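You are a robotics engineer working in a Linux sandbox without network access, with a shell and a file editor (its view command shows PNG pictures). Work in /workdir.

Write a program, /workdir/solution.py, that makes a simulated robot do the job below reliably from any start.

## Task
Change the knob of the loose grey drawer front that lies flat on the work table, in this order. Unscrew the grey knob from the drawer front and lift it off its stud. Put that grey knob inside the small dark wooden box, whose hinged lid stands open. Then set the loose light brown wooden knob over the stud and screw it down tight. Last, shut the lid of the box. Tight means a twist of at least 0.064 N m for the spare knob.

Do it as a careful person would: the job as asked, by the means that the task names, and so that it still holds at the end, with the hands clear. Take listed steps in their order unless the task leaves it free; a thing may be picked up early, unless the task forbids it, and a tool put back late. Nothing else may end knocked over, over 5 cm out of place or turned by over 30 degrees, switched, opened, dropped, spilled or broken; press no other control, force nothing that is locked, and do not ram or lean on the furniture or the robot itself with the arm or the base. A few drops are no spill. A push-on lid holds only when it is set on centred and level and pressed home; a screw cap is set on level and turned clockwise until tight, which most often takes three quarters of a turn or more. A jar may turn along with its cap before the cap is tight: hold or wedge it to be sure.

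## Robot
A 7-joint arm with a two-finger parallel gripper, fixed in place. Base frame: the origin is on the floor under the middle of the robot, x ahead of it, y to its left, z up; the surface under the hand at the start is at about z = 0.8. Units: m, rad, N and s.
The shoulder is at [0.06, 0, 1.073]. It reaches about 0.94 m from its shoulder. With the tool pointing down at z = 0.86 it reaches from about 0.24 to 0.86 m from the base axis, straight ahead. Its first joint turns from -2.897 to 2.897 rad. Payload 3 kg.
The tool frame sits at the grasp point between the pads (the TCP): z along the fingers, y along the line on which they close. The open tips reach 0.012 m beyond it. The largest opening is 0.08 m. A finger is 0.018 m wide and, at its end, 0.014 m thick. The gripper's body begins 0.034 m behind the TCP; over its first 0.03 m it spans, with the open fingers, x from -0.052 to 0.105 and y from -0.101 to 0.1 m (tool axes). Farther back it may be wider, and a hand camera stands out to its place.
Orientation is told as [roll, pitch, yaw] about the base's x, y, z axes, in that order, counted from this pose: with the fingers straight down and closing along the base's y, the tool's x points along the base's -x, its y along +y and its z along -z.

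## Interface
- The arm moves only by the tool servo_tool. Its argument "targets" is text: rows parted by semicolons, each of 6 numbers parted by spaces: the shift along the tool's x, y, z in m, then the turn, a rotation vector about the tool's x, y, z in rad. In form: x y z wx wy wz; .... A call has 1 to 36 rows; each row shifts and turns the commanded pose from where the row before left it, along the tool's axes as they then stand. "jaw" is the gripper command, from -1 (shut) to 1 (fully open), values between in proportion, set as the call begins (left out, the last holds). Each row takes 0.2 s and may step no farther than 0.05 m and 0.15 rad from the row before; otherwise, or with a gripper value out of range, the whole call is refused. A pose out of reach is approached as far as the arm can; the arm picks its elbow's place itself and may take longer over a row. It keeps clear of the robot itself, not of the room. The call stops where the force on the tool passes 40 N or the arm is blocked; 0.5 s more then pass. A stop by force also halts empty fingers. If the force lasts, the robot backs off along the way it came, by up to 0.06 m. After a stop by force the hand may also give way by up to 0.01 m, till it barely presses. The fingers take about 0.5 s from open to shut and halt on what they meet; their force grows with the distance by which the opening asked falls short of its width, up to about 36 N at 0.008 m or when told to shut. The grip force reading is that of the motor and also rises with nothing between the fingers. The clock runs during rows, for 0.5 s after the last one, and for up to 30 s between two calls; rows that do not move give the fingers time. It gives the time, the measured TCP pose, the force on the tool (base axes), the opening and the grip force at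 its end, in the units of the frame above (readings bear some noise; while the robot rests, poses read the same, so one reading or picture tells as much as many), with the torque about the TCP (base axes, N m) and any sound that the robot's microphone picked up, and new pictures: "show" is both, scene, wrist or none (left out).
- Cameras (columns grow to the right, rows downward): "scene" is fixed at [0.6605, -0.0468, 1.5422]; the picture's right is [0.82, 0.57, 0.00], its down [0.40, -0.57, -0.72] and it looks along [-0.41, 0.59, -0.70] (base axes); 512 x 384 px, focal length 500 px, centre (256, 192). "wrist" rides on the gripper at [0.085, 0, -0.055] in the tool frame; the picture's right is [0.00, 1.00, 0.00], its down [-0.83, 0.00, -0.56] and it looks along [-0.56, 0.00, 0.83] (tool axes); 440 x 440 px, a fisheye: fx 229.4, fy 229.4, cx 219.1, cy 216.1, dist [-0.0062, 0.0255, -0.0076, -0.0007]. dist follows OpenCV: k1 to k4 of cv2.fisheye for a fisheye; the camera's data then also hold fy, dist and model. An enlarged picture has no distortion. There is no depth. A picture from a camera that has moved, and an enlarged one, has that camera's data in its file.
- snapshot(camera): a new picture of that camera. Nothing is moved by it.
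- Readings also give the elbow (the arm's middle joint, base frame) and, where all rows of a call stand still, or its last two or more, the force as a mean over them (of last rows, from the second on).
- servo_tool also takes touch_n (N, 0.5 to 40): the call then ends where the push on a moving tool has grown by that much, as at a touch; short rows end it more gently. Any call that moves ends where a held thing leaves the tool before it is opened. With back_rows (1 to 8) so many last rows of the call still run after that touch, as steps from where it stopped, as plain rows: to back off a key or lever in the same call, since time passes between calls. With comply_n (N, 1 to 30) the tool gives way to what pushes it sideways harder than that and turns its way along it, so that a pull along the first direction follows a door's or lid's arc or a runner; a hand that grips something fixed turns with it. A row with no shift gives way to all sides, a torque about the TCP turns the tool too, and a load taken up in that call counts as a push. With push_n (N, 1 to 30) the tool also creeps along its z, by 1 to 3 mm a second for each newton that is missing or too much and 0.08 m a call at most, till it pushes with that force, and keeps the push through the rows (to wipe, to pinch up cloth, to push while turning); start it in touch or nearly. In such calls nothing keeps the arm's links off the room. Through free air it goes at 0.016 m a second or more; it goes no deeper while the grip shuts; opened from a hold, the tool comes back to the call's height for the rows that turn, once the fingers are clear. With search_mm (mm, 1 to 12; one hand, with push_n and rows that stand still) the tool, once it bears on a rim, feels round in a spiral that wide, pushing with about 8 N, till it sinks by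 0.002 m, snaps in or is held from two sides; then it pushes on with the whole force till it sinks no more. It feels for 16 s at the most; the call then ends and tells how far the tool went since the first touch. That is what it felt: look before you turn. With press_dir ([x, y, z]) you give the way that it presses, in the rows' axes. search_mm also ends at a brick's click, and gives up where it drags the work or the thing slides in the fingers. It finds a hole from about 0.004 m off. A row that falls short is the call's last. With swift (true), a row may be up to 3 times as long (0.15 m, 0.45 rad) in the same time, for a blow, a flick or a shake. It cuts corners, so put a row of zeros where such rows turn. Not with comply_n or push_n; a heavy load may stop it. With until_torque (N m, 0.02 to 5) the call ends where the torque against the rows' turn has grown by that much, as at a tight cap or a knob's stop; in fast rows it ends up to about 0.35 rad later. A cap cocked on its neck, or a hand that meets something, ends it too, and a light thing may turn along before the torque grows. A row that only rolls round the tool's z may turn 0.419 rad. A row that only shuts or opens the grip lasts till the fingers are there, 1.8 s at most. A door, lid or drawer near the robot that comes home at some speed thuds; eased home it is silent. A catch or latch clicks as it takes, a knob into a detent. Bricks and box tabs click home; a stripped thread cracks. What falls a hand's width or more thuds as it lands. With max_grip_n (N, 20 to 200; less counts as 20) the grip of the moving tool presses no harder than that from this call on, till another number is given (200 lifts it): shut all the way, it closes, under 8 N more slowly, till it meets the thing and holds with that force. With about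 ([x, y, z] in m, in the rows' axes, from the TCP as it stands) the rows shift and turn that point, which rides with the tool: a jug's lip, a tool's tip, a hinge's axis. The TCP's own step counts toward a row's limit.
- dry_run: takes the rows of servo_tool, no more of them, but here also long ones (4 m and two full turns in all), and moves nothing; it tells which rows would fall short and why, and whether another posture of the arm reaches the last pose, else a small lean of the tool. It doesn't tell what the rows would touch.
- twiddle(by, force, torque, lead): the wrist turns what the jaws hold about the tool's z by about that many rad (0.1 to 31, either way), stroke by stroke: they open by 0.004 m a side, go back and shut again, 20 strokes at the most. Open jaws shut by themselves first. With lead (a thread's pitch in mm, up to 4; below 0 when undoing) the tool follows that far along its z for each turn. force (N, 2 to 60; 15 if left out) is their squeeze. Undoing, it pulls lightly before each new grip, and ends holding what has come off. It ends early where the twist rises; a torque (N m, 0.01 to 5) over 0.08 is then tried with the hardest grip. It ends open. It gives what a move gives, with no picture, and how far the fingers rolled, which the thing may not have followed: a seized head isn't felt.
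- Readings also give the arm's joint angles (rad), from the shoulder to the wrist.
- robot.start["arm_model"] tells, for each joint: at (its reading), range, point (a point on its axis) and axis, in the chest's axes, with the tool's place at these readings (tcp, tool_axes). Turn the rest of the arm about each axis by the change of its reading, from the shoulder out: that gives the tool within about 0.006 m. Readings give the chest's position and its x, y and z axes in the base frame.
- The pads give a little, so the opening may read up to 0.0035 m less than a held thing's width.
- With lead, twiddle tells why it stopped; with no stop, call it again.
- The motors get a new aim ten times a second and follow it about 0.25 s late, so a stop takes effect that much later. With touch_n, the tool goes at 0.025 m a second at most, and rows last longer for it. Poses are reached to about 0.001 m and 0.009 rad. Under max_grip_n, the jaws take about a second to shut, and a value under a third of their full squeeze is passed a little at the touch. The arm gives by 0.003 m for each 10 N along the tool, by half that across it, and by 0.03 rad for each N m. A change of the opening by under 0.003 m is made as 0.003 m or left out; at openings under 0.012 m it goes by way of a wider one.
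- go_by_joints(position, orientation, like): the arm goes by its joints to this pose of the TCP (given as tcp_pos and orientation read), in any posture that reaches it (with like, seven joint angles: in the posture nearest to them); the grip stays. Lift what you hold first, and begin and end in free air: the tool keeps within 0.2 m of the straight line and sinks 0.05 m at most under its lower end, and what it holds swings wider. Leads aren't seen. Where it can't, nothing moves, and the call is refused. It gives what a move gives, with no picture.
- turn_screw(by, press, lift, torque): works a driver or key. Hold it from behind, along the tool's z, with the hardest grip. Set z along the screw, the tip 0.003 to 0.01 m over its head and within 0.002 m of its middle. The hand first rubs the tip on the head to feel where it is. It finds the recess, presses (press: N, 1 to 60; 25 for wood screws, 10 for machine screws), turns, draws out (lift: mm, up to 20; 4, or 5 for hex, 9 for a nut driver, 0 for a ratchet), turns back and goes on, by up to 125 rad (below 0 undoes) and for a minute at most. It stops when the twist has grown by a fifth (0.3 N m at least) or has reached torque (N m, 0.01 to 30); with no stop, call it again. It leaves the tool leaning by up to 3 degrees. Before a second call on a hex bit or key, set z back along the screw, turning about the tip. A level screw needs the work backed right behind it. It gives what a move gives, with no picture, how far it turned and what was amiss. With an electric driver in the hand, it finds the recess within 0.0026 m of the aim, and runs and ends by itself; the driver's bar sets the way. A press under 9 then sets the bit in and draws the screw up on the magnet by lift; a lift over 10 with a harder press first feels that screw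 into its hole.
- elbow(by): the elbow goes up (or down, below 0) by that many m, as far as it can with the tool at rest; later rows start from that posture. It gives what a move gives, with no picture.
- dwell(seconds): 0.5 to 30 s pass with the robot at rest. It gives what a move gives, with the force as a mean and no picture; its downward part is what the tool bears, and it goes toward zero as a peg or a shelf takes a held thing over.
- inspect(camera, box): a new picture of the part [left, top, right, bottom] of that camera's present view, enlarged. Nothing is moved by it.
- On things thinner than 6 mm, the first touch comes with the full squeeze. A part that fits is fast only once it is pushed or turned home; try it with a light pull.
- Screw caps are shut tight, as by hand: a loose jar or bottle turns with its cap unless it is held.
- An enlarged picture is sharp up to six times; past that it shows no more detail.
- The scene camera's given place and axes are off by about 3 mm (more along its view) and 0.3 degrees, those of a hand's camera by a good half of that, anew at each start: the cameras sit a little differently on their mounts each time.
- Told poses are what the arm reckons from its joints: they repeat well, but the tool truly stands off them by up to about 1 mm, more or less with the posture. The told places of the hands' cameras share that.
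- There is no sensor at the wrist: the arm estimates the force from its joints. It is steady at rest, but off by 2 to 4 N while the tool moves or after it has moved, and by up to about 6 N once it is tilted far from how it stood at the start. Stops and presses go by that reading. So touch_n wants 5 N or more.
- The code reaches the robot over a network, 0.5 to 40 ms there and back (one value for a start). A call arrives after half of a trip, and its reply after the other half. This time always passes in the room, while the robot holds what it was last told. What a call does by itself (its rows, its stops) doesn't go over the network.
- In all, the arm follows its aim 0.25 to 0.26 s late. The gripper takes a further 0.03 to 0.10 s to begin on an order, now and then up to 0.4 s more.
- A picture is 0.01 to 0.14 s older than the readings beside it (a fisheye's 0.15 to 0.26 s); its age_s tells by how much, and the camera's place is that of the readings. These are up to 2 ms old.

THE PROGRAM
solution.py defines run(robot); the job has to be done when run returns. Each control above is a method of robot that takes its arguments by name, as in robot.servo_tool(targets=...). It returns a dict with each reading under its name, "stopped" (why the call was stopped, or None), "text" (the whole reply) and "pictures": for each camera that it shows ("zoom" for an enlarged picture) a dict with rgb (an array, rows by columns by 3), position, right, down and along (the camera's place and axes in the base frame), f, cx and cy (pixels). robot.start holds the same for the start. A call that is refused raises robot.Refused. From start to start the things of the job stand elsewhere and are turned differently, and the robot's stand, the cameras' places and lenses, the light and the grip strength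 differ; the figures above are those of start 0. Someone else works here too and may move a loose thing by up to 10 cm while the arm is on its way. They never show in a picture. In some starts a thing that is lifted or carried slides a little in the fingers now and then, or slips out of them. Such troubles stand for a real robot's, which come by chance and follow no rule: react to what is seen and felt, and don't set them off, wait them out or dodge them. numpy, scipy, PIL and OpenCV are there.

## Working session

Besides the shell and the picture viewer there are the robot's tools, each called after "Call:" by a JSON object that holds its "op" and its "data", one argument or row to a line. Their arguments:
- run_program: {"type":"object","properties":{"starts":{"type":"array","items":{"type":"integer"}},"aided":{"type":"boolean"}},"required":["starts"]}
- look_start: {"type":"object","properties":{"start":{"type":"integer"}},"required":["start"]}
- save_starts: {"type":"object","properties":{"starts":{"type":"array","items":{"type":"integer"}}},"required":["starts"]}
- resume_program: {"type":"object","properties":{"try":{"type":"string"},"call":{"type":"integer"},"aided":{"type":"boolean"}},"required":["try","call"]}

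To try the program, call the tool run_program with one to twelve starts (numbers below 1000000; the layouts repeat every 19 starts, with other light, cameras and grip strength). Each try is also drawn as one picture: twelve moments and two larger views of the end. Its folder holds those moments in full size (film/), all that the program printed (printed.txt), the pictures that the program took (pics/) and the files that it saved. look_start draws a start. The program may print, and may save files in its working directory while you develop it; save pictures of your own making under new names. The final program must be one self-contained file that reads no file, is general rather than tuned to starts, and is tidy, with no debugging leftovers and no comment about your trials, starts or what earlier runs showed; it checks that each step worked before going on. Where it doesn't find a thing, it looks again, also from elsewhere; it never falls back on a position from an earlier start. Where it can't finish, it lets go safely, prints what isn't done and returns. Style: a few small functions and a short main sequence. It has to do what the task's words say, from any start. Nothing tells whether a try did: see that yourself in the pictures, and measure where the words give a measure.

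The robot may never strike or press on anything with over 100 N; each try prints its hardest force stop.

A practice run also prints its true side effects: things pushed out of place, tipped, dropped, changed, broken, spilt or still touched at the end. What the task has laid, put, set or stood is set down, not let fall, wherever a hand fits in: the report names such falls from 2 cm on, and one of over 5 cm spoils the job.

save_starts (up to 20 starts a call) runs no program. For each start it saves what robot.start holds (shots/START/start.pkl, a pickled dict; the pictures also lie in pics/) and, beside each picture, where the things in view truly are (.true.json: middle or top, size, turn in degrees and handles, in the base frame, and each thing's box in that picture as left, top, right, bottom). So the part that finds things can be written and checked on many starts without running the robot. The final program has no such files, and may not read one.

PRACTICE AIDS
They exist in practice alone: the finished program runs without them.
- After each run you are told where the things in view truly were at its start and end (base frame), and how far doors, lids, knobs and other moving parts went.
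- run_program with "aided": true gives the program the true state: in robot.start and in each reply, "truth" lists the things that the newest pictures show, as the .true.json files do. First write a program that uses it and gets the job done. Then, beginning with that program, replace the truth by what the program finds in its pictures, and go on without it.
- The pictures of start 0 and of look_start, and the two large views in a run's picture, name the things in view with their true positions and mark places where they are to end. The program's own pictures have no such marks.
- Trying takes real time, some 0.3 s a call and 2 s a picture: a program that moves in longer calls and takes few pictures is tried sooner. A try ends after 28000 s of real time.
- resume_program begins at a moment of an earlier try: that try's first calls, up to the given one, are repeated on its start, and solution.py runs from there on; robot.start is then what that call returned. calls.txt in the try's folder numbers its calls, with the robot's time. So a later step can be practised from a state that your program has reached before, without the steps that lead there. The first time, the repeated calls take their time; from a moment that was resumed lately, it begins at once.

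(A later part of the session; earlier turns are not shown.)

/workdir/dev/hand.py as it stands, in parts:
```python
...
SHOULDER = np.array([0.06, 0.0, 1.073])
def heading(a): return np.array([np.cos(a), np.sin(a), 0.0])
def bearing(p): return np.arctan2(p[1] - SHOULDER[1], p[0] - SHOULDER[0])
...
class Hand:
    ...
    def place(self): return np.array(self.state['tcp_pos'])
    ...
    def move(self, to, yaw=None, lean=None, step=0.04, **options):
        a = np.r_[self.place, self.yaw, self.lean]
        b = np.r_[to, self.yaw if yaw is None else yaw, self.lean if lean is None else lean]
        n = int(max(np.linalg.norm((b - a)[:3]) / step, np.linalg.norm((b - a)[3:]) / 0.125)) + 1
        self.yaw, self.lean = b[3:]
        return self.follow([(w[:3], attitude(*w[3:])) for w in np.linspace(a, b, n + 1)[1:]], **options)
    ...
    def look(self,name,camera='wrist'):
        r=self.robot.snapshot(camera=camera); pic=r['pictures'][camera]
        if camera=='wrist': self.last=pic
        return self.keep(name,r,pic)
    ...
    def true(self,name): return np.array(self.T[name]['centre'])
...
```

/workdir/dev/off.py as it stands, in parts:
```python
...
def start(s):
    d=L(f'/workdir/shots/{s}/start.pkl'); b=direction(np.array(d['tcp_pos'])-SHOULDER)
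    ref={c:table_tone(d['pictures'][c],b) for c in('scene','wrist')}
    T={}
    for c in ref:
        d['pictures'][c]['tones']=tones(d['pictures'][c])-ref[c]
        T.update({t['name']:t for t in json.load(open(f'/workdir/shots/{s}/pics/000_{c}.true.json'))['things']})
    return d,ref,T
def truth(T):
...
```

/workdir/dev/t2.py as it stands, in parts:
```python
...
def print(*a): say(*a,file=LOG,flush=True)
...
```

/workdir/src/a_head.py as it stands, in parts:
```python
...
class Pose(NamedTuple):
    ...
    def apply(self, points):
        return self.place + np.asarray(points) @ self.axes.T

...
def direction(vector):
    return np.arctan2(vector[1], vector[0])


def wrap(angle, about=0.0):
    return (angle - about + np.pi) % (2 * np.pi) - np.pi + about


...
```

```bash
cd /workdir; cat dev/hand.py; cat dev/off.py; cat dev/o2.py; cat dev/o10.py; cat dev/o9.py
```

```text
import cv2
import numpy as np
import pickle
from scipy.spatial.transform import Rotation

UP = np.array([0.0, 0.0, 1.0])
DOWN = np.diag([-1.0, 1.0, -1.0])
STILL = np.zeros(6)
SHOULDER = np.array([0.06, 0.0, 1.073])

def heading(a): return np.array([np.cos(a), np.sin(a), 0.0])
def bearing(p): return np.arctan2(p[1] - SHOULDER[1], p[0] - SHOULDER[0])
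def wrap(a, about=0.0): return (a - about + np.pi) % (2 * np.pi) - np.pi + about
def attitude(yaw, lean=0.0): return Rotation.from_euler('yz', [-lean, yaw]).as_matrix() @ DOWN
def project(pic,P):
    d=(np.asarray(P,float)-pic['position'])@np.array([pic['right'],pic['down'],pic['along']]).T
    if pic.get('model')=='fisheye':
        r=np.hypot(d[...,0],d[...,1])+1e-12; t=np.arctan2(r,d[...,2]); k=pic['dist']
        s=t*(1+k[0]*t**2+k[1]*t**4+k[2]*t**6+k[3]*t**8)/r
    else: s=1/d[...,2]
    return np.stack([pic['cx']+pic['f']*s*d[...,0],pic['cy']+pic.get('fy',pic['f'])*s*d[...,1]],-1)
def brief(r):
    return ' | '.join(l for l in r['text'].split('\n') if not l.startswith(('chest','truth')))
class Hand:
    def __init__(self, robot):
        self.robot, self.state = robot, robot.start
        self.yaw, self.lean = robot.start['orientation'][2], 0.0
        self.T={}; self.n=0; self.note(robot.start)
    @property
    def place(self): return np.array(self.state['tcp_pos'])
    @property
    def axes(self): return Rotation.from_euler('xyz', self.state['orientation']).as_matrix() @ DOWN
    def run(self, rows, **options):
        for i in range(0, len(rows), 36):
            text = ';'.join(' '.join(f'{v:.4f}' for v in row) for row in rows[i:i + 36])
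            self.state = self.robot.servo_tool(targets=text, **options)
            print('sv',options,brief(self.state))
            if self.state['stopped']: return False
        return True
    def follow(self, poses, settle=0, **options):
        p, R, rows = self.place, self.axes, []
        for q, Q in poses:
            row = np.r_[R.T @ (q - p), Rotation.from_matrix(R.T @ Q).as_rotvec()].round(4)
            rows.append(row)
            p, R = p + R @ row[:3], R @ Rotation.from_rotvec(row[3:]).as_matrix()
        return self.run(rows + [STILL] * settle, **options)
    def move(self, to, yaw=None, lean=None, step=0.04, **options):
        a = np.r_[self.place, self.yaw, self.lean]
        b = np.r_[to, self.yaw if yaw is None else yaw, self.lean if lean is None else lean]
        n = int(max(np.linalg.norm((b - a)[:3]) / step, np.linalg.norm((b - a)[3:]) / 0.125)) + 1
        self.yaw, self.lean = b[3:]
        return self.follow([(w[:3], attitude(*w[3:])) for w in np.linspace(a, b, n + 1)[1:]], **options)
    def note(self,r):
        for t in r.get('truth',[]):
            o=self.T.get(t['name'])
            if o and t['name']not in('wood chip','lid') and (np.linalg.norm(np.subtract(o['centre'],t['centre']))>0.004 or abs(o.get('tilt',0)-t.get('tilt',0))>2):
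                print('   MOVED',t['name'],o['centre'],o.get('yaw'),'->',t['centre'],t.get('yaw'),t.get('tilt'),t.get('now'))
            self.T[t['name']]=t
    def keep(self,name,r,pic):
        self.note(r); self.n+=1
        pickle.dump(dict(pic,truth=dict(self.T),tcp=self.place,axes=self.axes,width=self.state['gripper_width']),open(name+'.pkl','wb'))
        print('   pic',name)
        return pic
    def look(self,name,camera='wrist'):
        r=self.robot.snapshot(camera=camera); pic=r['pictures'][camera]
        if camera=='wrist': self.last=pic
        return self.keep(name,r,pic)
    def zoom(self,name,P,radius):
        pic=self.last; u,v=project(pic,P); half=pic['f']*radius/np.linalg.norm(P-pic['position'])
        r=self.robot.inspect(camera='wrist',box=[int(x) for x in np.clip([u-half,v-half,u+half,v+half],0,440)])
        return self.keep(name,r,r['pictures']['zoom'])
    def true(self,name): return np.array(self.T[name]['centre'])
def lean_for(p):
    r=np.linalg.norm((p-SHOULDER)[:2])
    for l in np.arange(0,0.8,0.02):
        if np.hypot(r-.207*np.sin(l)-.088*np.cos(l),p[2]+.207*np.cos(l)-.088*np.sin(l)-SHOULDER[2])<0.705: return l
    return l
import sys,pickle,json,time,glob,warnings
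sys.path.insert(0,'/workdir/dev')
for f in ('a_head','b_see'): exec(open(f'/workdir/src/{f}.py').read())
from mont import mont
np.set_printoptions(precision=2,suppress=True,linewidth=200)
L=lambda f: pickle.load(open(f,'rb'))
def table_tone(pic,b):
    P=np.array([SHOULDER*[1,1,0]+r*heading(b+a)+TABLE*UP for r,a in lattice(np.linspace(.4,.7,20),np.linspace(-.6,.6,40))])
    return np.nanmedian(sample(blur(tones(pic),1.5),project(pic,P[None]))[0],0)
def start(s):
    d=L(f'/workdir/shots/{s}/start.pkl'); b=direction(np.array(d['tcp_pos'])-SHOULDER)
    ref={c:table_tone(d['pictures'][c],b) for c in('scene','wrist')}
    T={}
    for c in ref:
        d['pictures'][c]['tones']=tones(d['pictures'][c])-ref[c]
        T.update({t['name']:t for t in json.load(open(f'/workdir/shots/{s}/pics/000_{c}.true.json'))['things']})
    return d,ref,T
def truth(T):
    o={}
    if 'spare drawer front' in T: t=T['spare drawer front']; o['front']=Pose(np.r_[t['centre'][:2],.8],turned(np.radians(t['yaw'])))
    if 'keepsake box' in T and 'keepsake box lid' in T:
        t=T['keepsake box']; y=np.radians(t['yaw']+90); B=np.r_[t['centre'][:2],.8]
        if heading(y)@(B-T['keepsake box lid']['pivot'])<0: y+=np.pi
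        o['box']=Pose(B,turned(y))
    for k,n in(('spare','spare knob'),('old','wooden knob')):
        if n in T: o[k]=Pose(np.array(T[n]['centre'])+.0085*UP)
    return o
def draw(pic,items,k=1,gain=1.3):
    im=cv2.resize(np.clip(pic['rgb'][...,::-1]*gain,0,255).astype(np.uint8),None,fx=k,fy=k,interpolation=cv2.INTER_CUBIC)
    for shape,pose,c in items:
        m,r=extent(shape); v=crop(pic,pose.apply(m),r*1.3,r/60)
        for u,w in project(pic,outline(v,shape,pose)[0]): cv2.circle(im,(int((u+.5)*k),int((w+.5)*k)),0 if k==1 else 1,c,-1)
    return im
from off import *
warnings.simplefilter('ignore')
K={'front':(FRONT,GREY,[Pose(np.zeros(3),turned(a)) for a in np.radians(np.arange(0,180,6))],sliding(.012,.08)),
   'box':(OPEN_BOX,DARK,[Pose(np.zeros(3),turned(a)) for a in np.radians(np.arange(0,360,10))],sliding(.012,.12)),
   'spare':(KNOB,BROWN,[Pose(STEM*UP)],sliding(.004))}
G=lattice(np.arange(-1,1,.1),np.arange(-1,1,.1),[TABLE]); r=np.linalg.norm((G-SHOULDER)[:,:2],axis=1); G=G[(r>.3)&(r<.92)]
def test(name,pic,tr):
    out=[];items=[]
    for k,(shape,col,st,steps) in K.items():
        t=time.time(); c=sorted(candidates(pic,shape,col,st,G),key=lambda m:-m[0])[:6]
        c=[refine(pic,shape,p,steps) for _,p in c]; c=sorted([(agreement(pic,shape,col,p),p) for p in c],key=lambda m:-m[0])
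        if not c: out.append(k+' none'); continue
        sc,p=c[0]; oth=max([0]+[a for a,q in c if np.linalg.norm(q.place-p.place)>.03 or k=='box' and q.axes[:,0]@p.axes[:,0]<.95])
        e=''
        if k in tr:
            dy=wrap(direction(p.axes[:,0])-direction(tr[k].axes[:,0])); dy=wrap(2*dy)/2 if k=='front' else dy
            d=np.linalg.norm(p.place-tr[k].place)*1000; e=f'{d:5.1f}mm {np.degrees(dy):6.1f}'+(' BAD' if d>15 or abs(dy)>.1 else '    ')
        out.append(f'{k} {sc:.2f}/{oth:.2f} {e:17} {time.time()-t:.1f}s'); items.append((shape,p,(0,255,0)))
    print(name,' | '.join(out),flush=True); return draw(pic,items)
if __name__=='__main__':
    cam=sys.argv[1]; ims=[]
    for s in range(19):
        d,ref,T=start(s); ims.append(test(f'{s:2d}',d['pictures'][cam],truth(T)))
    mont(ims,f'pics/m_{cam}.png',5,380)
from off import *
exec(open('/workdir/src/c_plan.py').read())
def bare(pic):
    T=blur(tones(pic),.8)
    P=lattice(np.arange(-1,1,.02),np.arange(-1,1,.02),[TABLE]); P=P[(np.linalg.norm((P-SHOULDER)[:,:2],axis=1)<.85)&(np.linalg.norm((P-SHOULDER)[:,:2],axis=1)>.45)&(np.linalg.norm(P[:,:2]-C[:2],axis=1)<.35)]
    if pic.get('model')=='fisheye':
        T[int(pic['cy']+.22*pic['f']):]=np.nan
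    ref=np.nanmedian(sample(T,project(pic,P[None]))[0],0); l,w,t=np.moveaxis(T-ref,2,0)
    m=((l<.5)&(abs(t)<.06)&(w>-.35)&(w<.22)).astype(np.float32); m=cv2.morphologyEx(m,cv2.MORPH_OPEN,np.ones((3,3))); m[np.isnan(l)]=np.nan
    return m
ims=[];ims2=[]
for s in(1,5,6,18):
    T=L(f'runs/010_start{s}/k0.pkl')['truth']; C=np.array(T['spare knob']['centre']); Z=[.86,.92,.97,1.01]
    g=np.arange(-.25,.25,.005); V=lattice(g+C[0],g+C[1],Z).reshape(len(g),-1,3); n=np.zeros(V.shape[:2]); f=n.copy()
    for k in 's0 w0 g1 b1 k0 k1'.split():
        p=L(f'runs/010_start{s}/{k}.pkl'); m=bare(p); r=sample(m,project(p,V)); n+=np.isfinite(r); f+=np.nan_to_num(r)
        if k in('s0','w0','b1','k0') and s in(1,6): ims2.append(np.uint8(p['rgb'][...,::-1]*np.where(np.nan_to_num(m)[...,None]>.5,[.5,1,.5],1)))
    occ=(1-(f+.0)/(n+.3)).reshape(len(g),len(g),4)
    b=T['linen spray bottle']; Bo=Pose(np.array(b['centre']),turned(np.radians(b['yaw'])))
    for i in range(4):
        im=cv2.cvtColor(cv2.resize(np.uint8(occ[:,::-1,i].T*255),None,fx=3,fy=3,interpolation=cv2.INTER_NEAREST),cv2.COLOR_GRAY2BGR)
        px=((Bo.apply(lattice((-.05,.05),(-.026,.026),[0]))-C)[[0,1,3,2],:2]*[600,-600]+150).astype(np.int32); cv2.polylines(im,[px],1,(0,0,255)); cv2.circle(im,(150,150),61,(0,255,0)); ims.append(im)
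mont(ims,'pics/m.png',4,300); mont(ims2,'pics/m2.png',4,380,1.3)
from off import *
exec(open('/workdir/src/c_plan.py').read())
print(len(HAND),len(WRIST))
ims=[]
for f in ['1/b3s','5/k3s','18/k3s','6/k3s','1/k3s','5/l4s']:
    p=L(f'runs/010_start{f}.pkl'); k=3; tool=Pose(p['tcp'],p['axes'])
    im=cv2.resize(p['rgb'][...,::-1],None,fx=k,fy=k,interpolation=cv2.INTER_CUBIC)
    for P,c in((tool.apply(HAND),(0,0,255)),(wrist(tool).apply(WRIST),(255,0,0)),(tool.apply(FINGERS),(0,255,0))):
        for u,v in project(p,P): cv2.circle(im,(int(u*k),int(v*k)),1,c,-1)
    u,v=(project(p,tool.apply([0,0,-.14]))*k).astype(int); im=cv2.copyMakeBorder(im,400,400,400,400,0); ims.append(im[v+80:v+720,u+80:u+720])
mont(ims,'pics/m.png',3,520)
for s in range(19):
    d,ref,T=start(s); tr=truth(T); f=tr['front']; Rr=Rotation.from_euler('z',T['spare drawer front']['yaw']-135,degrees=True); S=f.place+Rr.apply([.188,.039,.026])
    Bo=Pose(f.place+Rr.apply([.265,.145,0]),turned(np.radians(T['spare drawer front']['yaw']-90)))
    parts=[tr['box'].apply(x) for x in OPEN_BOX]+[Bo.apply(lattice((-.03,.05),(-.026,.026),(0,.13))),Bo.apply(lattice((-.05,.04),(-.016,.016),(.15,.225)))]
    out=[]
    for lim in(0,.15,.3,.45):
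        best=(-1,0,0)
        for yaw in np.arange(-2.9,2.9,.1)+easy_yaw(S):
            for lean in np.arange(-lim,lim+.01,.075):
                tool=Pose(S,attitude(yaw,lean*heading(yaw-np.pi/2)[:2])); w=wrist(tool)
                if np.linalg.norm(w.place-SHOULDER)>.712: continue
                P=np.vstack([tool.apply(HAND),w.apply(WRIST),tool.apply(FINGERS)]); P=np.vstack([P-h*tool.axes[:,2] for h in(0,.05,.1,.15)])
                g=min(gaps(P,q).min() for q in parts)
                if g>best[0]: best=(g,yaw-direction(S-SHOULDER),lean)
        out.append(f'{best[0]*1000:5.0f}mm yaw {best[1]:5.2f} lean {best[2]:5.2f}')
    print(f'{s:2d}',' | '.join(out))
```

View /workdir/start0/pics/000_scene.png

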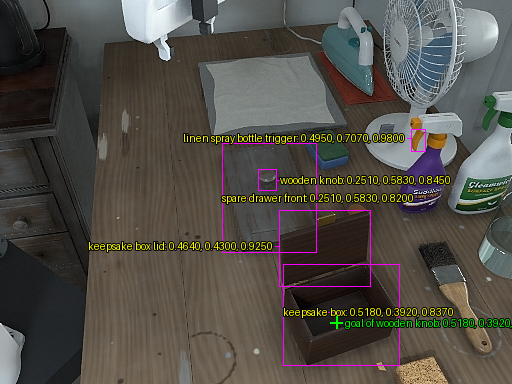

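View /workdir/start0/pics/000_wrist.png

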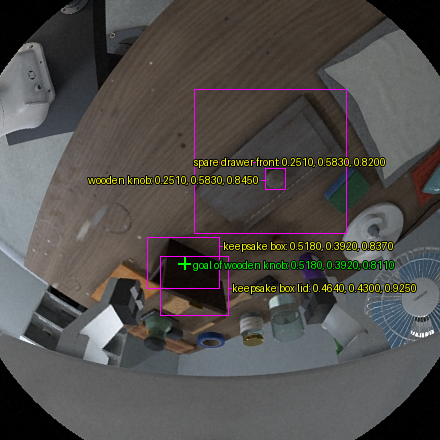

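```bash
cd /workdir; cat dev/t1.py; cat dev/t2.py; cat dev/mont.py; cat dev/o3.py; ls runs/010_start1; cat dev/e7.py dev/e8.py | head -120
```

```text
LOG=open('log.txt','w')
import builtins
say=builtins.print
def print(*a): say(*a,file=LOG,flush=True)
def run(robot):
    h=Hand(robot)
    az=bearing(h.place); h.yaw=wrap(h.state['orientation'][2],az+.87)
    def truth():
        r=robot.snapshot(camera='wrist'); h.note(r); T=h.T
        return f"front {T['spare drawer front']['centre']} {T['spare drawer front']['yaw']} knob {T['spare knob']['centre']} {T['spare knob']['yaw']} {T['spare knob']['tilt']}"
    def pull():
        p=h.place; h.run([np.r_[h.axes.T@UP*.003,0,0,0]]*2+[STILL]*3); f=h.state['mean force'][2]; dz=h.place[2]-p[2]
        h.run([np.r_[h.axes.T@UP*-.003,0,0,0]]*2+[STILL]); return round(f,1),round(dz*1000,1)
    def spin(a,**k):
        n=int(abs(a)/.39)+1; h.run([[0,0,0,0,0,a/n]]*n,**k); h.yaw-=a
    D=np.array([0.251,0.5835,0.865]); Y=az+3.3
    for off,lean,turns in [((0,0),0,[0,.6,.6,.6,1.2]),((.002,0),0,[1,1,1,1.5]),((0,.003),0,[1,1,1,1.5]),((-.0045,0),0,[1,1,1,1.5]),((0,0),.1,[1,1,1,1.5]),((0,0),.2,[1,1,1,1.5])]:
        truth(); F=np.array(h.T['spare drawer front']['centre']); foot=np.r_[F[:2]+off,.839]
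        def pose(yaw,dz): R=attitude(yaw,lean); return foot+[0,0,dz]-.026*R[:,2],R
        h.move(pose(Y,.008)[0],Y,lean,settle=2); h.move(pose(Y,.008)[0])
        h.move(pose(Y,-.004)[0],step=.001,touch_n=7)
        say('trial',off,lean,'touch dz',round((h.place-pose(Y,0)[0])[2]*1000,1),h.state['contact_force'],truth())
        dz=(h.place-pose(Y,0)[0])[2]; y=Y
        for a in turns:
            if a:
                if lean: h.follow([pose(v,dz) for v in np.linspace(y,y-a,int(a/.12)+2)[1:]]); h.yaw=y-a
                else: spin(a)
                y-=a
            f=pull(); say('   turned',round(Y-y,1),f,truth())
            if f[0]<-4 and a: break
        if lean: h.follow([pose(v,dz) for v in np.linspace(y,Y+.5,int((Y+.5-y)/.12)+2)[1:]]); h.yaw=Y+.5
        else: spin(y-Y-.5)
        f=pull(); say('   back',f,truth())
        if f[0]<-4: say('stuck'); return
        h.move(h.place+[0,0,.01])
LOG=open('log.txt','w')
import builtins,re
say=builtins.print
def print(*a): say(*a,file=LOG,flush=True)
def run(robot):
    h=Hand(robot)
    az=bearing(h.place); h.yaw=wrap(h.state['orientation'][2],az+.87)
    def truth():
        r=robot.snapshot(camera='wrist'); h.note(r); T=h.T
        return f"front {T['spare drawer front']['yaw']} knob {T['spare knob']['centre']} {T['spare knob']['yaw']}"
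    def spin(a,step=.39,settle=0,**k):
        n=int(abs(a)/step)+1; h.run([[0,0,0,0,0,a/n]]*n+[STILL]*settle,**k); h.yaw-=a
    def rep(*a):
        s=h.state; say(*a,'yaw',s['orientation'][2],'Fz',s['contact_force'][2],'tq',s['torque'][2],'g',s['gripper_force'],truth(),re.findall('heard.*',s['text']),(s['stopped'] or '')[:30])
    h.run([STILL],jaw=.25); h.move(h.place,az+3.3,0,settle=1); rep('start')
    for grip,press in [(20,.0015),(20,.003),(36,.005)]:
        h.run([STILL],jaw=-1,max_grip_n=grip); h.run([[0,0,press,0,0,0]]+[STILL]*2); rep('pressed',grip,press)
        for i in range(4): spin(.12,.04); rep('  slow')
        spin(.8); rep('  fast')
        h.run([STILL],jaw=.25); h.run([[0,0,-press,0,0,0]]); spin(-1.28); rep('open')
    h.run([STILL],jaw=-1,max_grip_n=20); h.run([[0,0,.0015,0,0,0]]+[STILL]*2)
    for i in range(6): spin(-.1,.04); rep('  undo')
    spin(1.6,until_torque=.25); rep('  redo fast')
import sys,pickle,cv2,numpy as np
def load(f):
    if f.endswith('.pkl'): return pickle.load(open(f,'rb'))['rgb'][...,::-1].copy()
    return cv2.imread(f)
def mont(ims,out,cols=3,size=440,gain=1.0,names=None):
    T=[]
    for i,im in enumerate(ims):
        if im.ndim==2: im=cv2.cvtColor(im,cv2.COLOR_GRAY2BGR)
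        s=size/max(im.shape[:2]); im=cv2.resize(im,None,fx=s,fy=s,interpolation=cv2.INTER_CUBIC if s>1 else cv2.INTER_AREA)
        t=np.zeros((size,size,3),np.uint8); t[:im.shape[0],:im.shape[1]]=np.clip(im[:size,:size]*gain,0,255)
        if names: cv2.putText(t,str(names[i]),(3,14),0,0.45,(0,255,255),1)
        T.append(t)
    while len(T)%cols: T.append(np.zeros_like(T[0]))
    cv2.imwrite(out,np.vstack([np.hstack(T[i:i+cols]) for i in range(0,len(T),cols)]))
if __name__=='__main__':
    out,cols,size,gain=sys.argv[1],int(sys.argv[2]),int(sys.argv[3]),float(sys.argv[4])
    fs=sys.argv[5:]
    mont([load(f) for f in fs],out,cols,size,gain,['/'.join(f.split('/')[1:]).replace('.pkl','') for f in fs])
from off import *
B={1:(-3.3,.1,-.2),5:(-.8,.55,-1.6),18:(.2,.2,3)}
def P(s,k):
    p=L(f'/workdir/runs/010_start{s}/{k}.pkl'); p['tones']=tones(p)
    if k[-1]!='s' and k[0]!='s': p['position']=p['position']-p['axes']@B[s]/1000
    return p
if __name__=='__main__':
    ims=[]
    for s,k in[(1,'g1'),(18,'k0'),(5,'k5'),(1,'l1'),(5,'k0'),(18,'l4')]:
        p=P(s,k); tr=truth(p['truth']); ims.append(draw(p,[(FRONT,tr['front'],(0,255,0)),(SHUT_BOX if k=='l4' else OPEN_BOX,tr['box'],(0,255,0))],2,1.6)[:680,100:])
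    cv2.imwrite('pics/m.png',np.vstack([np.hstack(ims[i:i+2]) for i in(0,2,4)]))
b1.pkl
b2.pkl
b3s.pkl
calls.txt
film
film.png
g1.pkl
g1z.pkl
g2.pkl
g2z.pkl
k0.pkl
k1.pkl
k1z.pkl
k2.pkl
k2z.pkl
k3s.pkl
k4.pkl
k4z.pkl
k5.pkl
k5z.pkl
k6.pkl
k7.pkl
l1.pkl
l1z.pkl
l2.pkl
l3.pkl
l4.pkl
l4s.pkl
pics
printed.txt
s0.pkl
s1.pkl
solution.py
w0.pkl
def tr(a,cam='wrist'):
    r=a.robot.snapshot(camera=cam)
    l=thing(r,'keepsake box lid'); b=thing(r,'keepsake box')
    print('   T',l and l['now'],b and (b['centre'],b['yaw'],b['tilt']))
    return r
def run(robot):
    a=Arm(robot)
    Z=np.zeros(6)
    B=np.array([0.518,0.392,0.8]); n=np.array([0.82,-0.574,0]); up=np.array([0,0,1.])
    H=np.array([0.476,0.421,0.875])
    psi=np.arctan2(-n[1],-n[0])
    def L(deg,u,v):
        t=np.radians(deg); return H+u*(np.cos(t)*n+np.sin(t)*up)+v*(-np.sin(t)*n+np.cos(t)*up)
    a.go([a.p[0],a.p[1],1.05])
    a.go(L(100,.11,.005)+[0,0,.06],ori(psi),jaw=0.25)
    r=a.snap('b1'); a.zoom('b1z',r['pictures']['wrist'],'wrist',L(100,.11,.005),50)
    a.go(L(100,.11,.005)+[0,0,.06]-0.12*n,ori(psi))
    r=a.snap('b2'); a.zoom('b2z',r['pictures']['wrist'],'wrist',L(100,.11,.005),50)
    r=a.snap('s','scene'); a.zoom('sz',r['pictures']['scene'],'scene',L(100,.11,.005),30)
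    a.go(L(100,.11,.03)+[0,0,.04],ori(psi),jaw=-1)
    a.go(L(100,.095,.03),ori(psi),step=0.01)
    for d in (90,80,70,60,45):
        a.go(L(d,.095,.022),ori(psi),step=0.005); tr(a,'scene')
    a.call('dwell',seconds=2); tr(a,'scene')
def tr(a,cam='wrist'):
    r=a.robot.snapshot(camera=cam)
    l=thing(r,'keepsake box lid'); b=thing(r,'keepsake box')
    print('   T',l and l['now'],b and (b['centre'],b['yaw'],b['tilt']))
    return r
def run(robot):
    a=Arm(robot)
    Z=np.zeros(6)
    B=np.array([0.518,0.392,0.8]); n=np.array([0.82,-0.574,0]); up=np.array([0,0,1.])
    H=np.array([0.476,0.421,0.875])
    psi=np.arctan2(-n[1],-n[0])
    def L(deg,u,v):
        t=np.radians(deg); return H+u*(np.cos(t)*n+np.sin(t)*up)+v*(-np.sin(t)*n+np.cos(t)*up)
    a.go([a.p[0],a.p[1],1.05])
    a.go(L(100,.11,.005)+[0,0,.06],ori(psi),jaw=0.25)
    U,V=.118,.005
    a.go(L(100,U,V),ori(psi),step=0.01); a.go(L(100,U,V),ori(psi))
    a.servo([Z]*3,jaw=-1,max_grip_n=20); tr(a)
    r=a.snap('b1'); a.zoom('b1z',r['pictures']['wrist'],'wrist',L(100,.11,.005),80)
    ds=[100,80,60,40,20,10,5,2,0]
    for d0,d1 in zip(ds,ds[1:]):
        R=ori(psi); P=[L(d,U,V) for d in np.linspace(d0,d1,6)]
        a.servo([np.r_[R.T@(q-p),0,0,0] for p,q in zip(P,P[1:])]); tr(a)
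        if d1 in(40,0): r=a.snap('c%d'%d1); a.zoom('cz%d'%d1,r['pictures']['wrist'],'wrist',a.p,80)
    a.servo([Z]*3,jaw=0.25); tr(a)
    a.go(a.p+[0,0,.12]); tr(a); a.snap('d')
```

```bash
cd /workdir; python3 dev/mont.py pics/m.png 5 330 1.4 runs/010_start1/{g1,g1z,g2,g2z,b1,b2,k0,k1,k1z,k2,k2z,k4,k4z,k5,k5z,k6,l1,l1z,l2,l4}.pkl; cat runs/010_start1/solution.py | sed -n '75,200p'
```

```text
    for l in np.arange(0,0.8,0.02):
        if np.hypot(r-.207*np.sin(l)-.088*np.cos(l),p[2]+.207*np.cos(l)-.088*np.sin(l)-SHOULDER[2])<0.705: return l
    return l
def run(robot):
    h=Hand(robot)
    h.look('s0','scene')
    K=h.true('wooden knob'); az=bearing(K)
    h.move(SHOULDER*[1,1,0]+0.5*heading(az-0.15)+[0,0,1.15],az-0.15,settle=1)
    h.look('w0'); h.look('s1','scene')
    K=h.true('wooden knob')
    h.move(K+[0,0,.11],az,settle=2,jaw=0.6); h.look('g1'); K=h.true('wooden knob'); h.zoom('g1z',K,.04)
    h.move(K+[0,0,.035],az,settle=2,step=.02); h.look('g2'); K=h.true('wooden knob'); h.zoom('g2z',K,.035)
    h.move([K[0],K[1],1.05])
    def boxpose():
        B=h.true('keepsake box'); H=np.array(h.T['keepsake box lid']['pivot']); B[2]=0.8
        n=(B-H)*[1,1,0]; y=np.radians(h.T['keepsake box']['yaw'])+np.pi/2
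        if heading(y)@n<0: y+=np.pi
        return B,heading(y),wrap(y+np.pi,bearing(B)+0.87)
    for i in range(2):
        B,n,psi=boxpose()
        h.move(B+0.015*n+[0,0,.25],psi,settle=2,jaw=0.1); h.look('b1')
        if np.linalg.norm(boxpose()[0]-B)<0.004: break
    h.move(B+0.015*n+[0,0,.125],step=.02,settle=1); h.look('b2')
    if np.linalg.norm(boxpose()[0]-B)<0.004:
        h.move(B+0.015*n+[0,0,.06],step=.015)
        h.move(B+0.015*n+[0,0,.0435],step=.004,touch_n=7); h.look('b3s','scene')
    h.move([*h.place[:2],1.05],step=.03)
    S=h.true('spare knob') if 'spare knob' in h.T else K+Rotation.from_euler('z',np.radians(h.T['spare drawer front']['yaw']-135)).apply([.188,.039,-.028])
    az=bearing(S); l=lean_for(S+[0,0,.012]); print('lean',l)
    h.move(S-0.1*heading(az)+[0,0,.233],az,l,settle=1,jaw=0.6); h.look('k0')
    for i in range(2):
        S=h.true('spare knob'); az=bearing(S); l=lean_for(S+[0,0,.012]); G=S+[0,0,.012]
        h.move(G-0.09*attitude(az,l)[:,2]-0.015*heading(az),az,l,step=.025,settle=2); h.look('k1')
        if np.linalg.norm(h.true('spare knob')-S)<0.004: break
    h.zoom('k1z',S,.04)
    h.move(G-0.03*attitude(az,l)[:,2],step=.015,settle=1); h.look('k2');h.zoom('k2z',S,.035)
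    h.move(G,step=.005,touch_n=8); h.move(G); h.look('k3s','scene')
    h.run([STILL],jaw=-1,max_grip_n=30)
    h.move(G+[0,0,.065],step=.015); h.look('k4'); h.zoom('k4z',h.place-[0,0,.012],.035)
    K=h.true('wooden knob')
    h.move(K+[0,0,.06],step=.02,settle=1); h.look('k5'); h.zoom('k5z',h.place-[0,0,.012],.035)
    print('width',h.state['gripper_width'],'in hand',h.axes.T@(h.true('spare knob')-h.place),h.T['spare knob'])
    h.move(G+[0,0,.065],step=.02); h.look('k6')
    h.move(G,step=.005,touch_n=6); h.run([STILL],jaw=0.3)
    h.move(G-0.09*attitude(az,l)[:,2]); h.look('k7')
    h.move(S-0.1*heading(az)+[0,0,.233])
    for i in range(2):
        B,n,psi=boxpose(); H=B-0.051*n+[0,0,.075]
        def L(deg,u,v):
            t=np.radians(deg); return H+u*(np.cos(t)*n+np.sin(t)*UP)+v*(-np.sin(t)*n+np.cos(t)*UP)
        h.move(L(100,.11,.0068)+[0,0,.065],psi,0,settle=2,jaw=0.3); h.look('l1')
        if np.linalg.norm(boxpose()[0]-B)<0.004: break
    h.zoom('l1z',L(100,.11,.0068),.035)
    P=lambda d: L(d,.112,.0068)+[0,0,.006]
    h.move(P(100),step=.012,settle=1); h.move(P(100))
    h.run([STILL],jaw=-1,max_grip_n=20)
    R=attitude(psi)
    h.follow([(P(d),R) for d in np.linspace(100,10,24)]); h.look('l2')
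    print('lid',h.T['keepsake box lid']['now'])
    h.follow([(P(d),R) for d in np.linspace(10,-1,36)],touch_n=6); h.look('l3')
    print('lid',h.T['keepsake box lid']['now'])
    h.run([STILL],jaw=0.3)
    h.move(h.place+[0,0,.15]); h.look('l4'); h.look('l4s','scene')
```

View /workdir/pics/m.png

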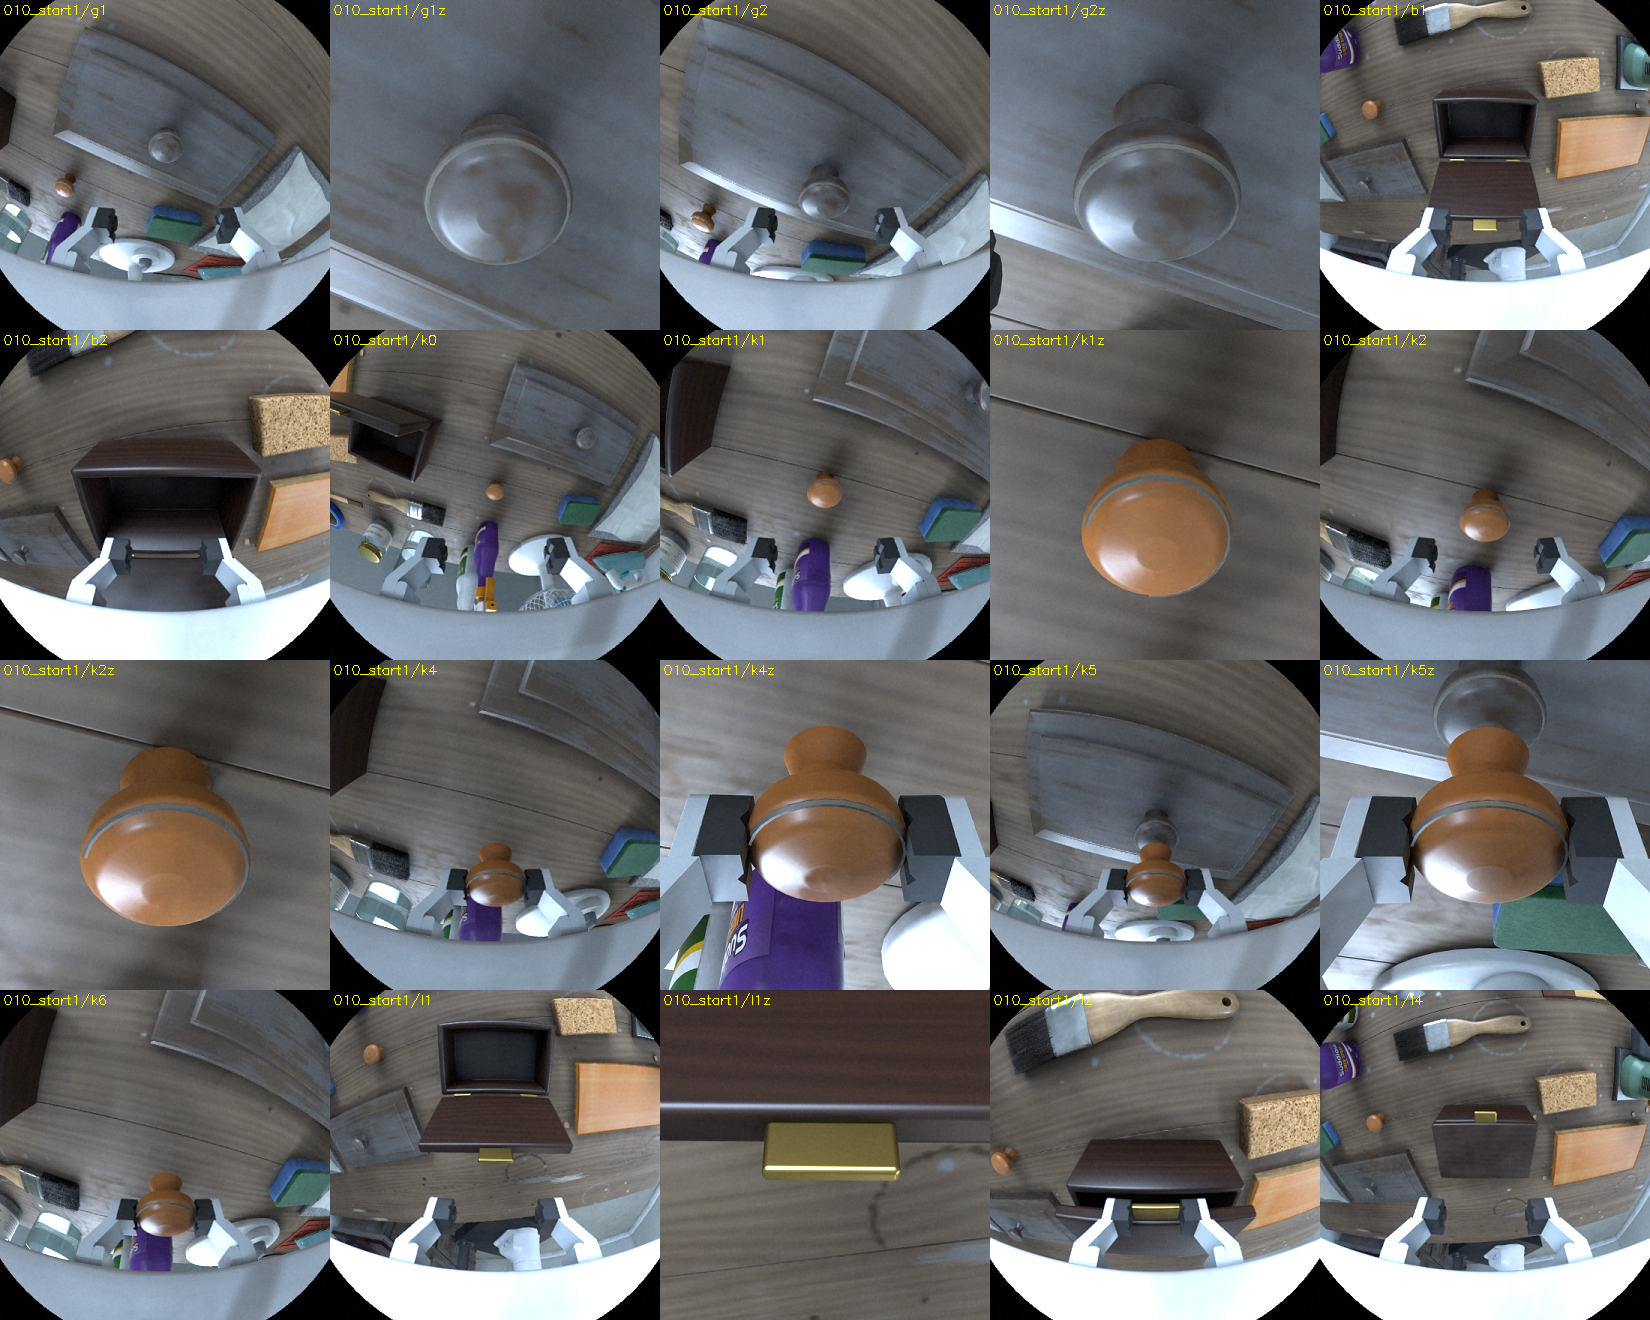

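```bash
cd /workdir/dev; cat > o11.py <<'E'
from off import *
for s in range(19):
    d,ref,T=start(s); tr=truth(T); f=tr['front']; Rr=Rotation.from_euler('z',T['spare drawer front']['yaw']-135,degrees=True); S=f.place+Rr.apply([.188,.039,.026])
    b=direction(f.place-SHOULDER); pol=lambda p:f'{np.linalg.norm((p-SHOULDER)[:2]):.2f} {wrap(direction(p-SHOULDER)-b):5.2f}'
    print(f'{s:2d} b {b:5.2f} front',pol(f.place),'| spare',pol(S),'| box',pol(tr['box'].place),'| start',pol(np.array(d['tcp_pos'])),d['tcp_pos'][2],'| scene',pol(np.array(d['pictures']['scene']['position'])),d['pictures']['scene']['position'][2], d['joint angles'][6])
E
python3 o11.py; grep -h "trial\|turned\|back" ../runs/011_start0/printed.txt | cut -c1-170 | head -40
```

```text
 0 b  1.25 front 0.61  0.00 | spare 0.73 -0.23 | box 0.60 -0.55 | start 0.49  0.10 1.1745 | scene 0.60 -1.33 1.5422 1.353
 1 b  1.29 front 0.68  0.00 | spare 0.79 -0.22 | box 0.69 -0.48 | start 0.44  0.24 1.173 | scene 1.23 -0.43 1.4426 1.415
 2 b  1.32 front 0.64  0.00 | spare 0.74 -0.23 | box 0.63 -0.41 | start 0.42 -0.92 1.2159 | scene 1.14 -0.66 1.4844 0.38
 3 b  1.29 front 0.68  0.00 | spare 0.79 -0.22 | box 0.56 -0.45 | start 0.46 -0.40 1.2139 | scene 0.72  0.85 1.5675 0.878
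 4 b  1.19 front 0.70  0.00 | spare 0.83 -0.19 | box 0.56 -0.37 | start 0.47  0.25 1.2166 | scene 1.06 -0.15 1.6731 1.407
 5 b  1.29 front 0.68  0.00 | spare 0.79 -0.22 | box 0.66 -0.45 | start 0.46  0.06 1.2091 | scene 0.51 -1.07 1.6694 1.337
 6 b  1.29 front 0.68  0.00 | spare 0.79 -0.22 | box 0.73 -0.41 | start 0.40  0.48 1.1759 | scene 0.81  0.63 1.6191 1.52
 7 b  0.49 front 0.60  0.00 | spare 0.71 -0.24 | box 0.50 -0.61 | start 0.45 -0.69 1.1666 | scene 0.91  0.99 1.8434 -0.188
 8 b  1.29 front 0.68  0.00 | spare 0.79 -0.22 | box 0.51 -0.44 | start 0.44  0.06 1.1889 | scene 0.55 -1.27 1.6605 1.339
 9 b  1.19 front 0.70  0.00 | spare 0.83 -0.19 | box 0.60 -0.37 | start 0.42 -1.02 1.1596 | scene 1.07  0.45 1.4831 0.157
10 b  1.22 front 0.66  0.00 | spare 0.78 -0.21 | box 0.50 -0.37 | start 0.44 -0.90 1.1925 | scene 1.04  0.00 1.668 0.311
11 b  1.18 front 0.59  0.00 | spare 0.72 -0.22 | box 0.63 -0.47 | start 0.54  0.42 1.167 | scene 1.15 -0.47 1.446 1.576
12 b  1.19 front 0.70  0.00 | spare 0.83 -0.19 | box 0.55 -0.50 | start 0.36  0.24 1.2211 | scene 0.62 -1.33 1.5631 1.363
13 b  1.22 front 0.66  0.00 | spare 0.78 -0.21 | box 0.65 -0.42 | start 0.45 -0.21 1.1185 | scene 1.01 -0.33 1.6648 1.03
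14 b  1.22 front 0.66  0.00 | spare 0.78 -0.21 | box 0.64 -0.42 | start 0.33 -0.99 1.1482 | scene 1.15 -0.08 1.598 0.239
15 b  1.25 front 0.61  0.00 | spare 0.73 -0.23 | box 0.63 -0.40 | start 0.47 -0.34 1.157 | scene 0.49  0.90 1.6122 0.908
16 b  1.22 front 0.66  0.00 | spare 0.78 -0.21 | box 0.57 -0.53 | start 0.44 -0.42 1.1511 | scene 0.61  0.84 1.6258 0.791
17 b  1.22 front 0.66  0.00 | spare 0.78 -0.21 | box 0.57 -0.52 | start 0.52  0.26 1.1389 | scene 1.16 -0.27 1.5379 1.463
18 b  1.25 front 0.73  0.00 | spare 0.84 -0.20 | box 0.69 -0.44 | start 0.46 -0.19 1.1435 | scene 1.09 -0.22 1.677 1.061
trial (0, 0) 0 touch dz -0.5 [1.6, -1.6, 1.4] front [0.251, 0.583, 0.82] 136.0 knob [0.251, 0.583, 0.857] -109.0 0
   turned 0.0 (-1.3, np.float64(6.2)) front [0.251, 0.583, 0.82] 136.0 knob [0.251, 0.583, 0.857] -108.0 0
   turned 0.6 (-5.0, np.float64(3.7)) front [0.25, 0.583, 0.82] 136.0 knob [0.25, 0.583, 0.857] -143.0 0
   back (-0.3, np.float64(6.4)) front [0.251, 0.582, 0.82] 136.0 knob [0.251, 0.583, 0.857] -80.0 0
trial (0.002, 0) 0 touch dz 0.3 [0.4, 0.6, -0.2] front [0.252, 0.583, 0.82] 136.0 knob [0.252, 0.583, 0.857] -108.0 0
   turned 1.0 (-6.2, np.float64(3.4)) front [0.252, 0.583, 0.82] 135.0 knob [0.252, 0.583, 0.857] -165.0 0
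   back (-0.1, np.float64(6.2)) front [0.252, 0.583, 0.82] 135.0 knob [0.252, 0.583, 0.857] -79.0 0
trial (0, 0.003) 0 touch dz 0.0 [1.7, 0.8, 0.2] front [0.253, 0.583, 0.82] 136.0 knob [0.253, 0.586, 0.857] -107.0 0
   turned 1.0 (0.4, np.float64(5.7)) front [0.253, 0.583, 0.82] 136.0 knob [0.252, 0.586, 0.857] -165.0 0
   turned 2.0 (-0.7, np.float64(5.8)) front [0.253, 0.583, 0.82] 136.0 knob [0.253, 0.587, 0.857] 138.0 0
   turned 3.0 (1.6, np.float64(6.3)) front [0.253, 0.583, 0.82] 136.0 knob [0.253, 0.587, 0.857] 81.0 0
   turned 4.5 (0.8, np.float64(5.5)) front [0.253, 0.583, 0.82] 136.0 knob [0.253, 0.586, 0.857] -5.0 1
   back (-0.2, np.float64(6.2)) front [0.253, 0.585, 0.82] 136.0 knob [0.253, 0.585, 0.857] -79.0 0
trial (-0.0045, 0) 0 touch dz 0.1 [0.5, -0.4, 2.1] front [0.254, 0.585, 0.82] 136.0 knob [0.249, 0.585, 0.857] -108.0 0
   turned 1.0 (-0.9, np.float64(5.8)) front [0.254, 0.585, 0.82] 136.0 knob [0.249, 0.585, 0.857] -165.0 0
   turned 2.0 (-0.6, np.float64(5.9)) front [0.254, 0.585, 0.82] 136.0 knob [0.249, 0.586, 0.857] 138.0 1
   turned 3.0 (1.3, np.float64(5.3)) front [0.254, 0.585, 0.82] 136.0 knob [0.249, 0.586, 0.857] 80.0 0
   turned 4.5 (-0.3, np.float64(5.7)) front [0.254, 0.585, 0.82] 136.0 knob [0.25, 0.585, 0.857] -6.0 0
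   back (-0.3, np.float64(5.6)) front [0.254, 0.585, 0.82] 136.0 knob [0.25, 0.585, 0.857] -79.0 0
trial (0, 0) 0.1 touch dz 1.6 [0.9, 0.4, 0.5] front [0.254, 0.585, 0.82] 136.0 knob [0.254, 0.587, 0.858] -107.0 6
   turned 1.0 (-0.1, np.float64(5.9)) front [0.254, 0.586, 0.82] 136.0 knob [0.255, 0.586, 0.858] -165.0 5
   turned 2.0 (-0.2, np.float64(6.1)) front [0.254, 0.585, 0.82] 136.0 knob [0.255, 0.584, 0.858] 139.0 4
   turned 3.0 (0.4, np.float64(6.2)) front [0.254, 0.584, 0.82] 136.0 knob [0.254, 0.583, 0.858] 81.0 4
   turned 4.5 (-5.3, np.float64(4.8)) front [0.251, 0.585, 0.82] 135.0 knob [0.251, 0.585, 0.857] -5.0 0
   back (-0.0, np.float64(5.3)) front [0.255, 0.586, 0.82] -78.0 knob [0.253, 0.587, 0.859] -79.0 0
trial (0, 0) 0.2 touch dz 2.2 [2.0, -0.2, 1.0] front [0.255, 0.587, 0.82] -78.0 knob [0.255, 0.589, 0.858] -107.0 7
   turned 1.0 (-1.0, np.float64(5.9)) front [0.256, 0.587, 0.82] -78.0 knob [0.257, 0.588, 0.858] -164.0 7
   turned 2.0 (-1.5, np.float64(5.6)) front [0.256, 0.585, 0.82] -78.0 knob [0.257, 0.585, 0.858] 138.0 5
   turned 3.0 (-0.8, np.float64(5.9)) front [0.256, 0.583, 0.82] -78.0 knob [0.255, 0.582, 0.858] 82.0 5
   turned 4.5 (0.4, np.float64(5.1)) front [0.252, 0.586, 0.82] -78.0 knob [0.251, 0.586, 0.858] -4.0 5
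   back (0.0, np.float64(5.4)) front [0.254, 0.588, 0.82] -78.0 knob [0.254, 0.589, 0.858] -78.0 6
```

```bash
cd /workdir; cat > dev/s1.py <<'E'
LOG=open('log.txt','w')
import builtins
def print(*a): builtins.print(*a,file=LOG,flush=True)
def run(robot):
    h=Hand(robot)
    h.look('s0','scene')
    b=bearing(h.true('wooden knob'))
    h.move([*h.place[:2],1.2])
    for i,(r,db,dy,z) in enumerate([(.55,-.25,0,1.15),(.69,-.55,np.pi,1.2),(.69,-.25,np.pi,1.2),(.69,.05,np.pi,1.2),(.69,-.25,np.pi/2,1.2),(.69,-.25,0,1.2),(.69,-.25,-np.pi/2,1.2)]):
        h.move(SHOULDER*[1,1,0]+r*heading(b+db)+[0,0,z],b+db+dy,settle=2,jaw=1); h.look(f'v{i}')
E
cat dev/hand.py dev/s1.py > solution.py
```

```text
(no output)
```

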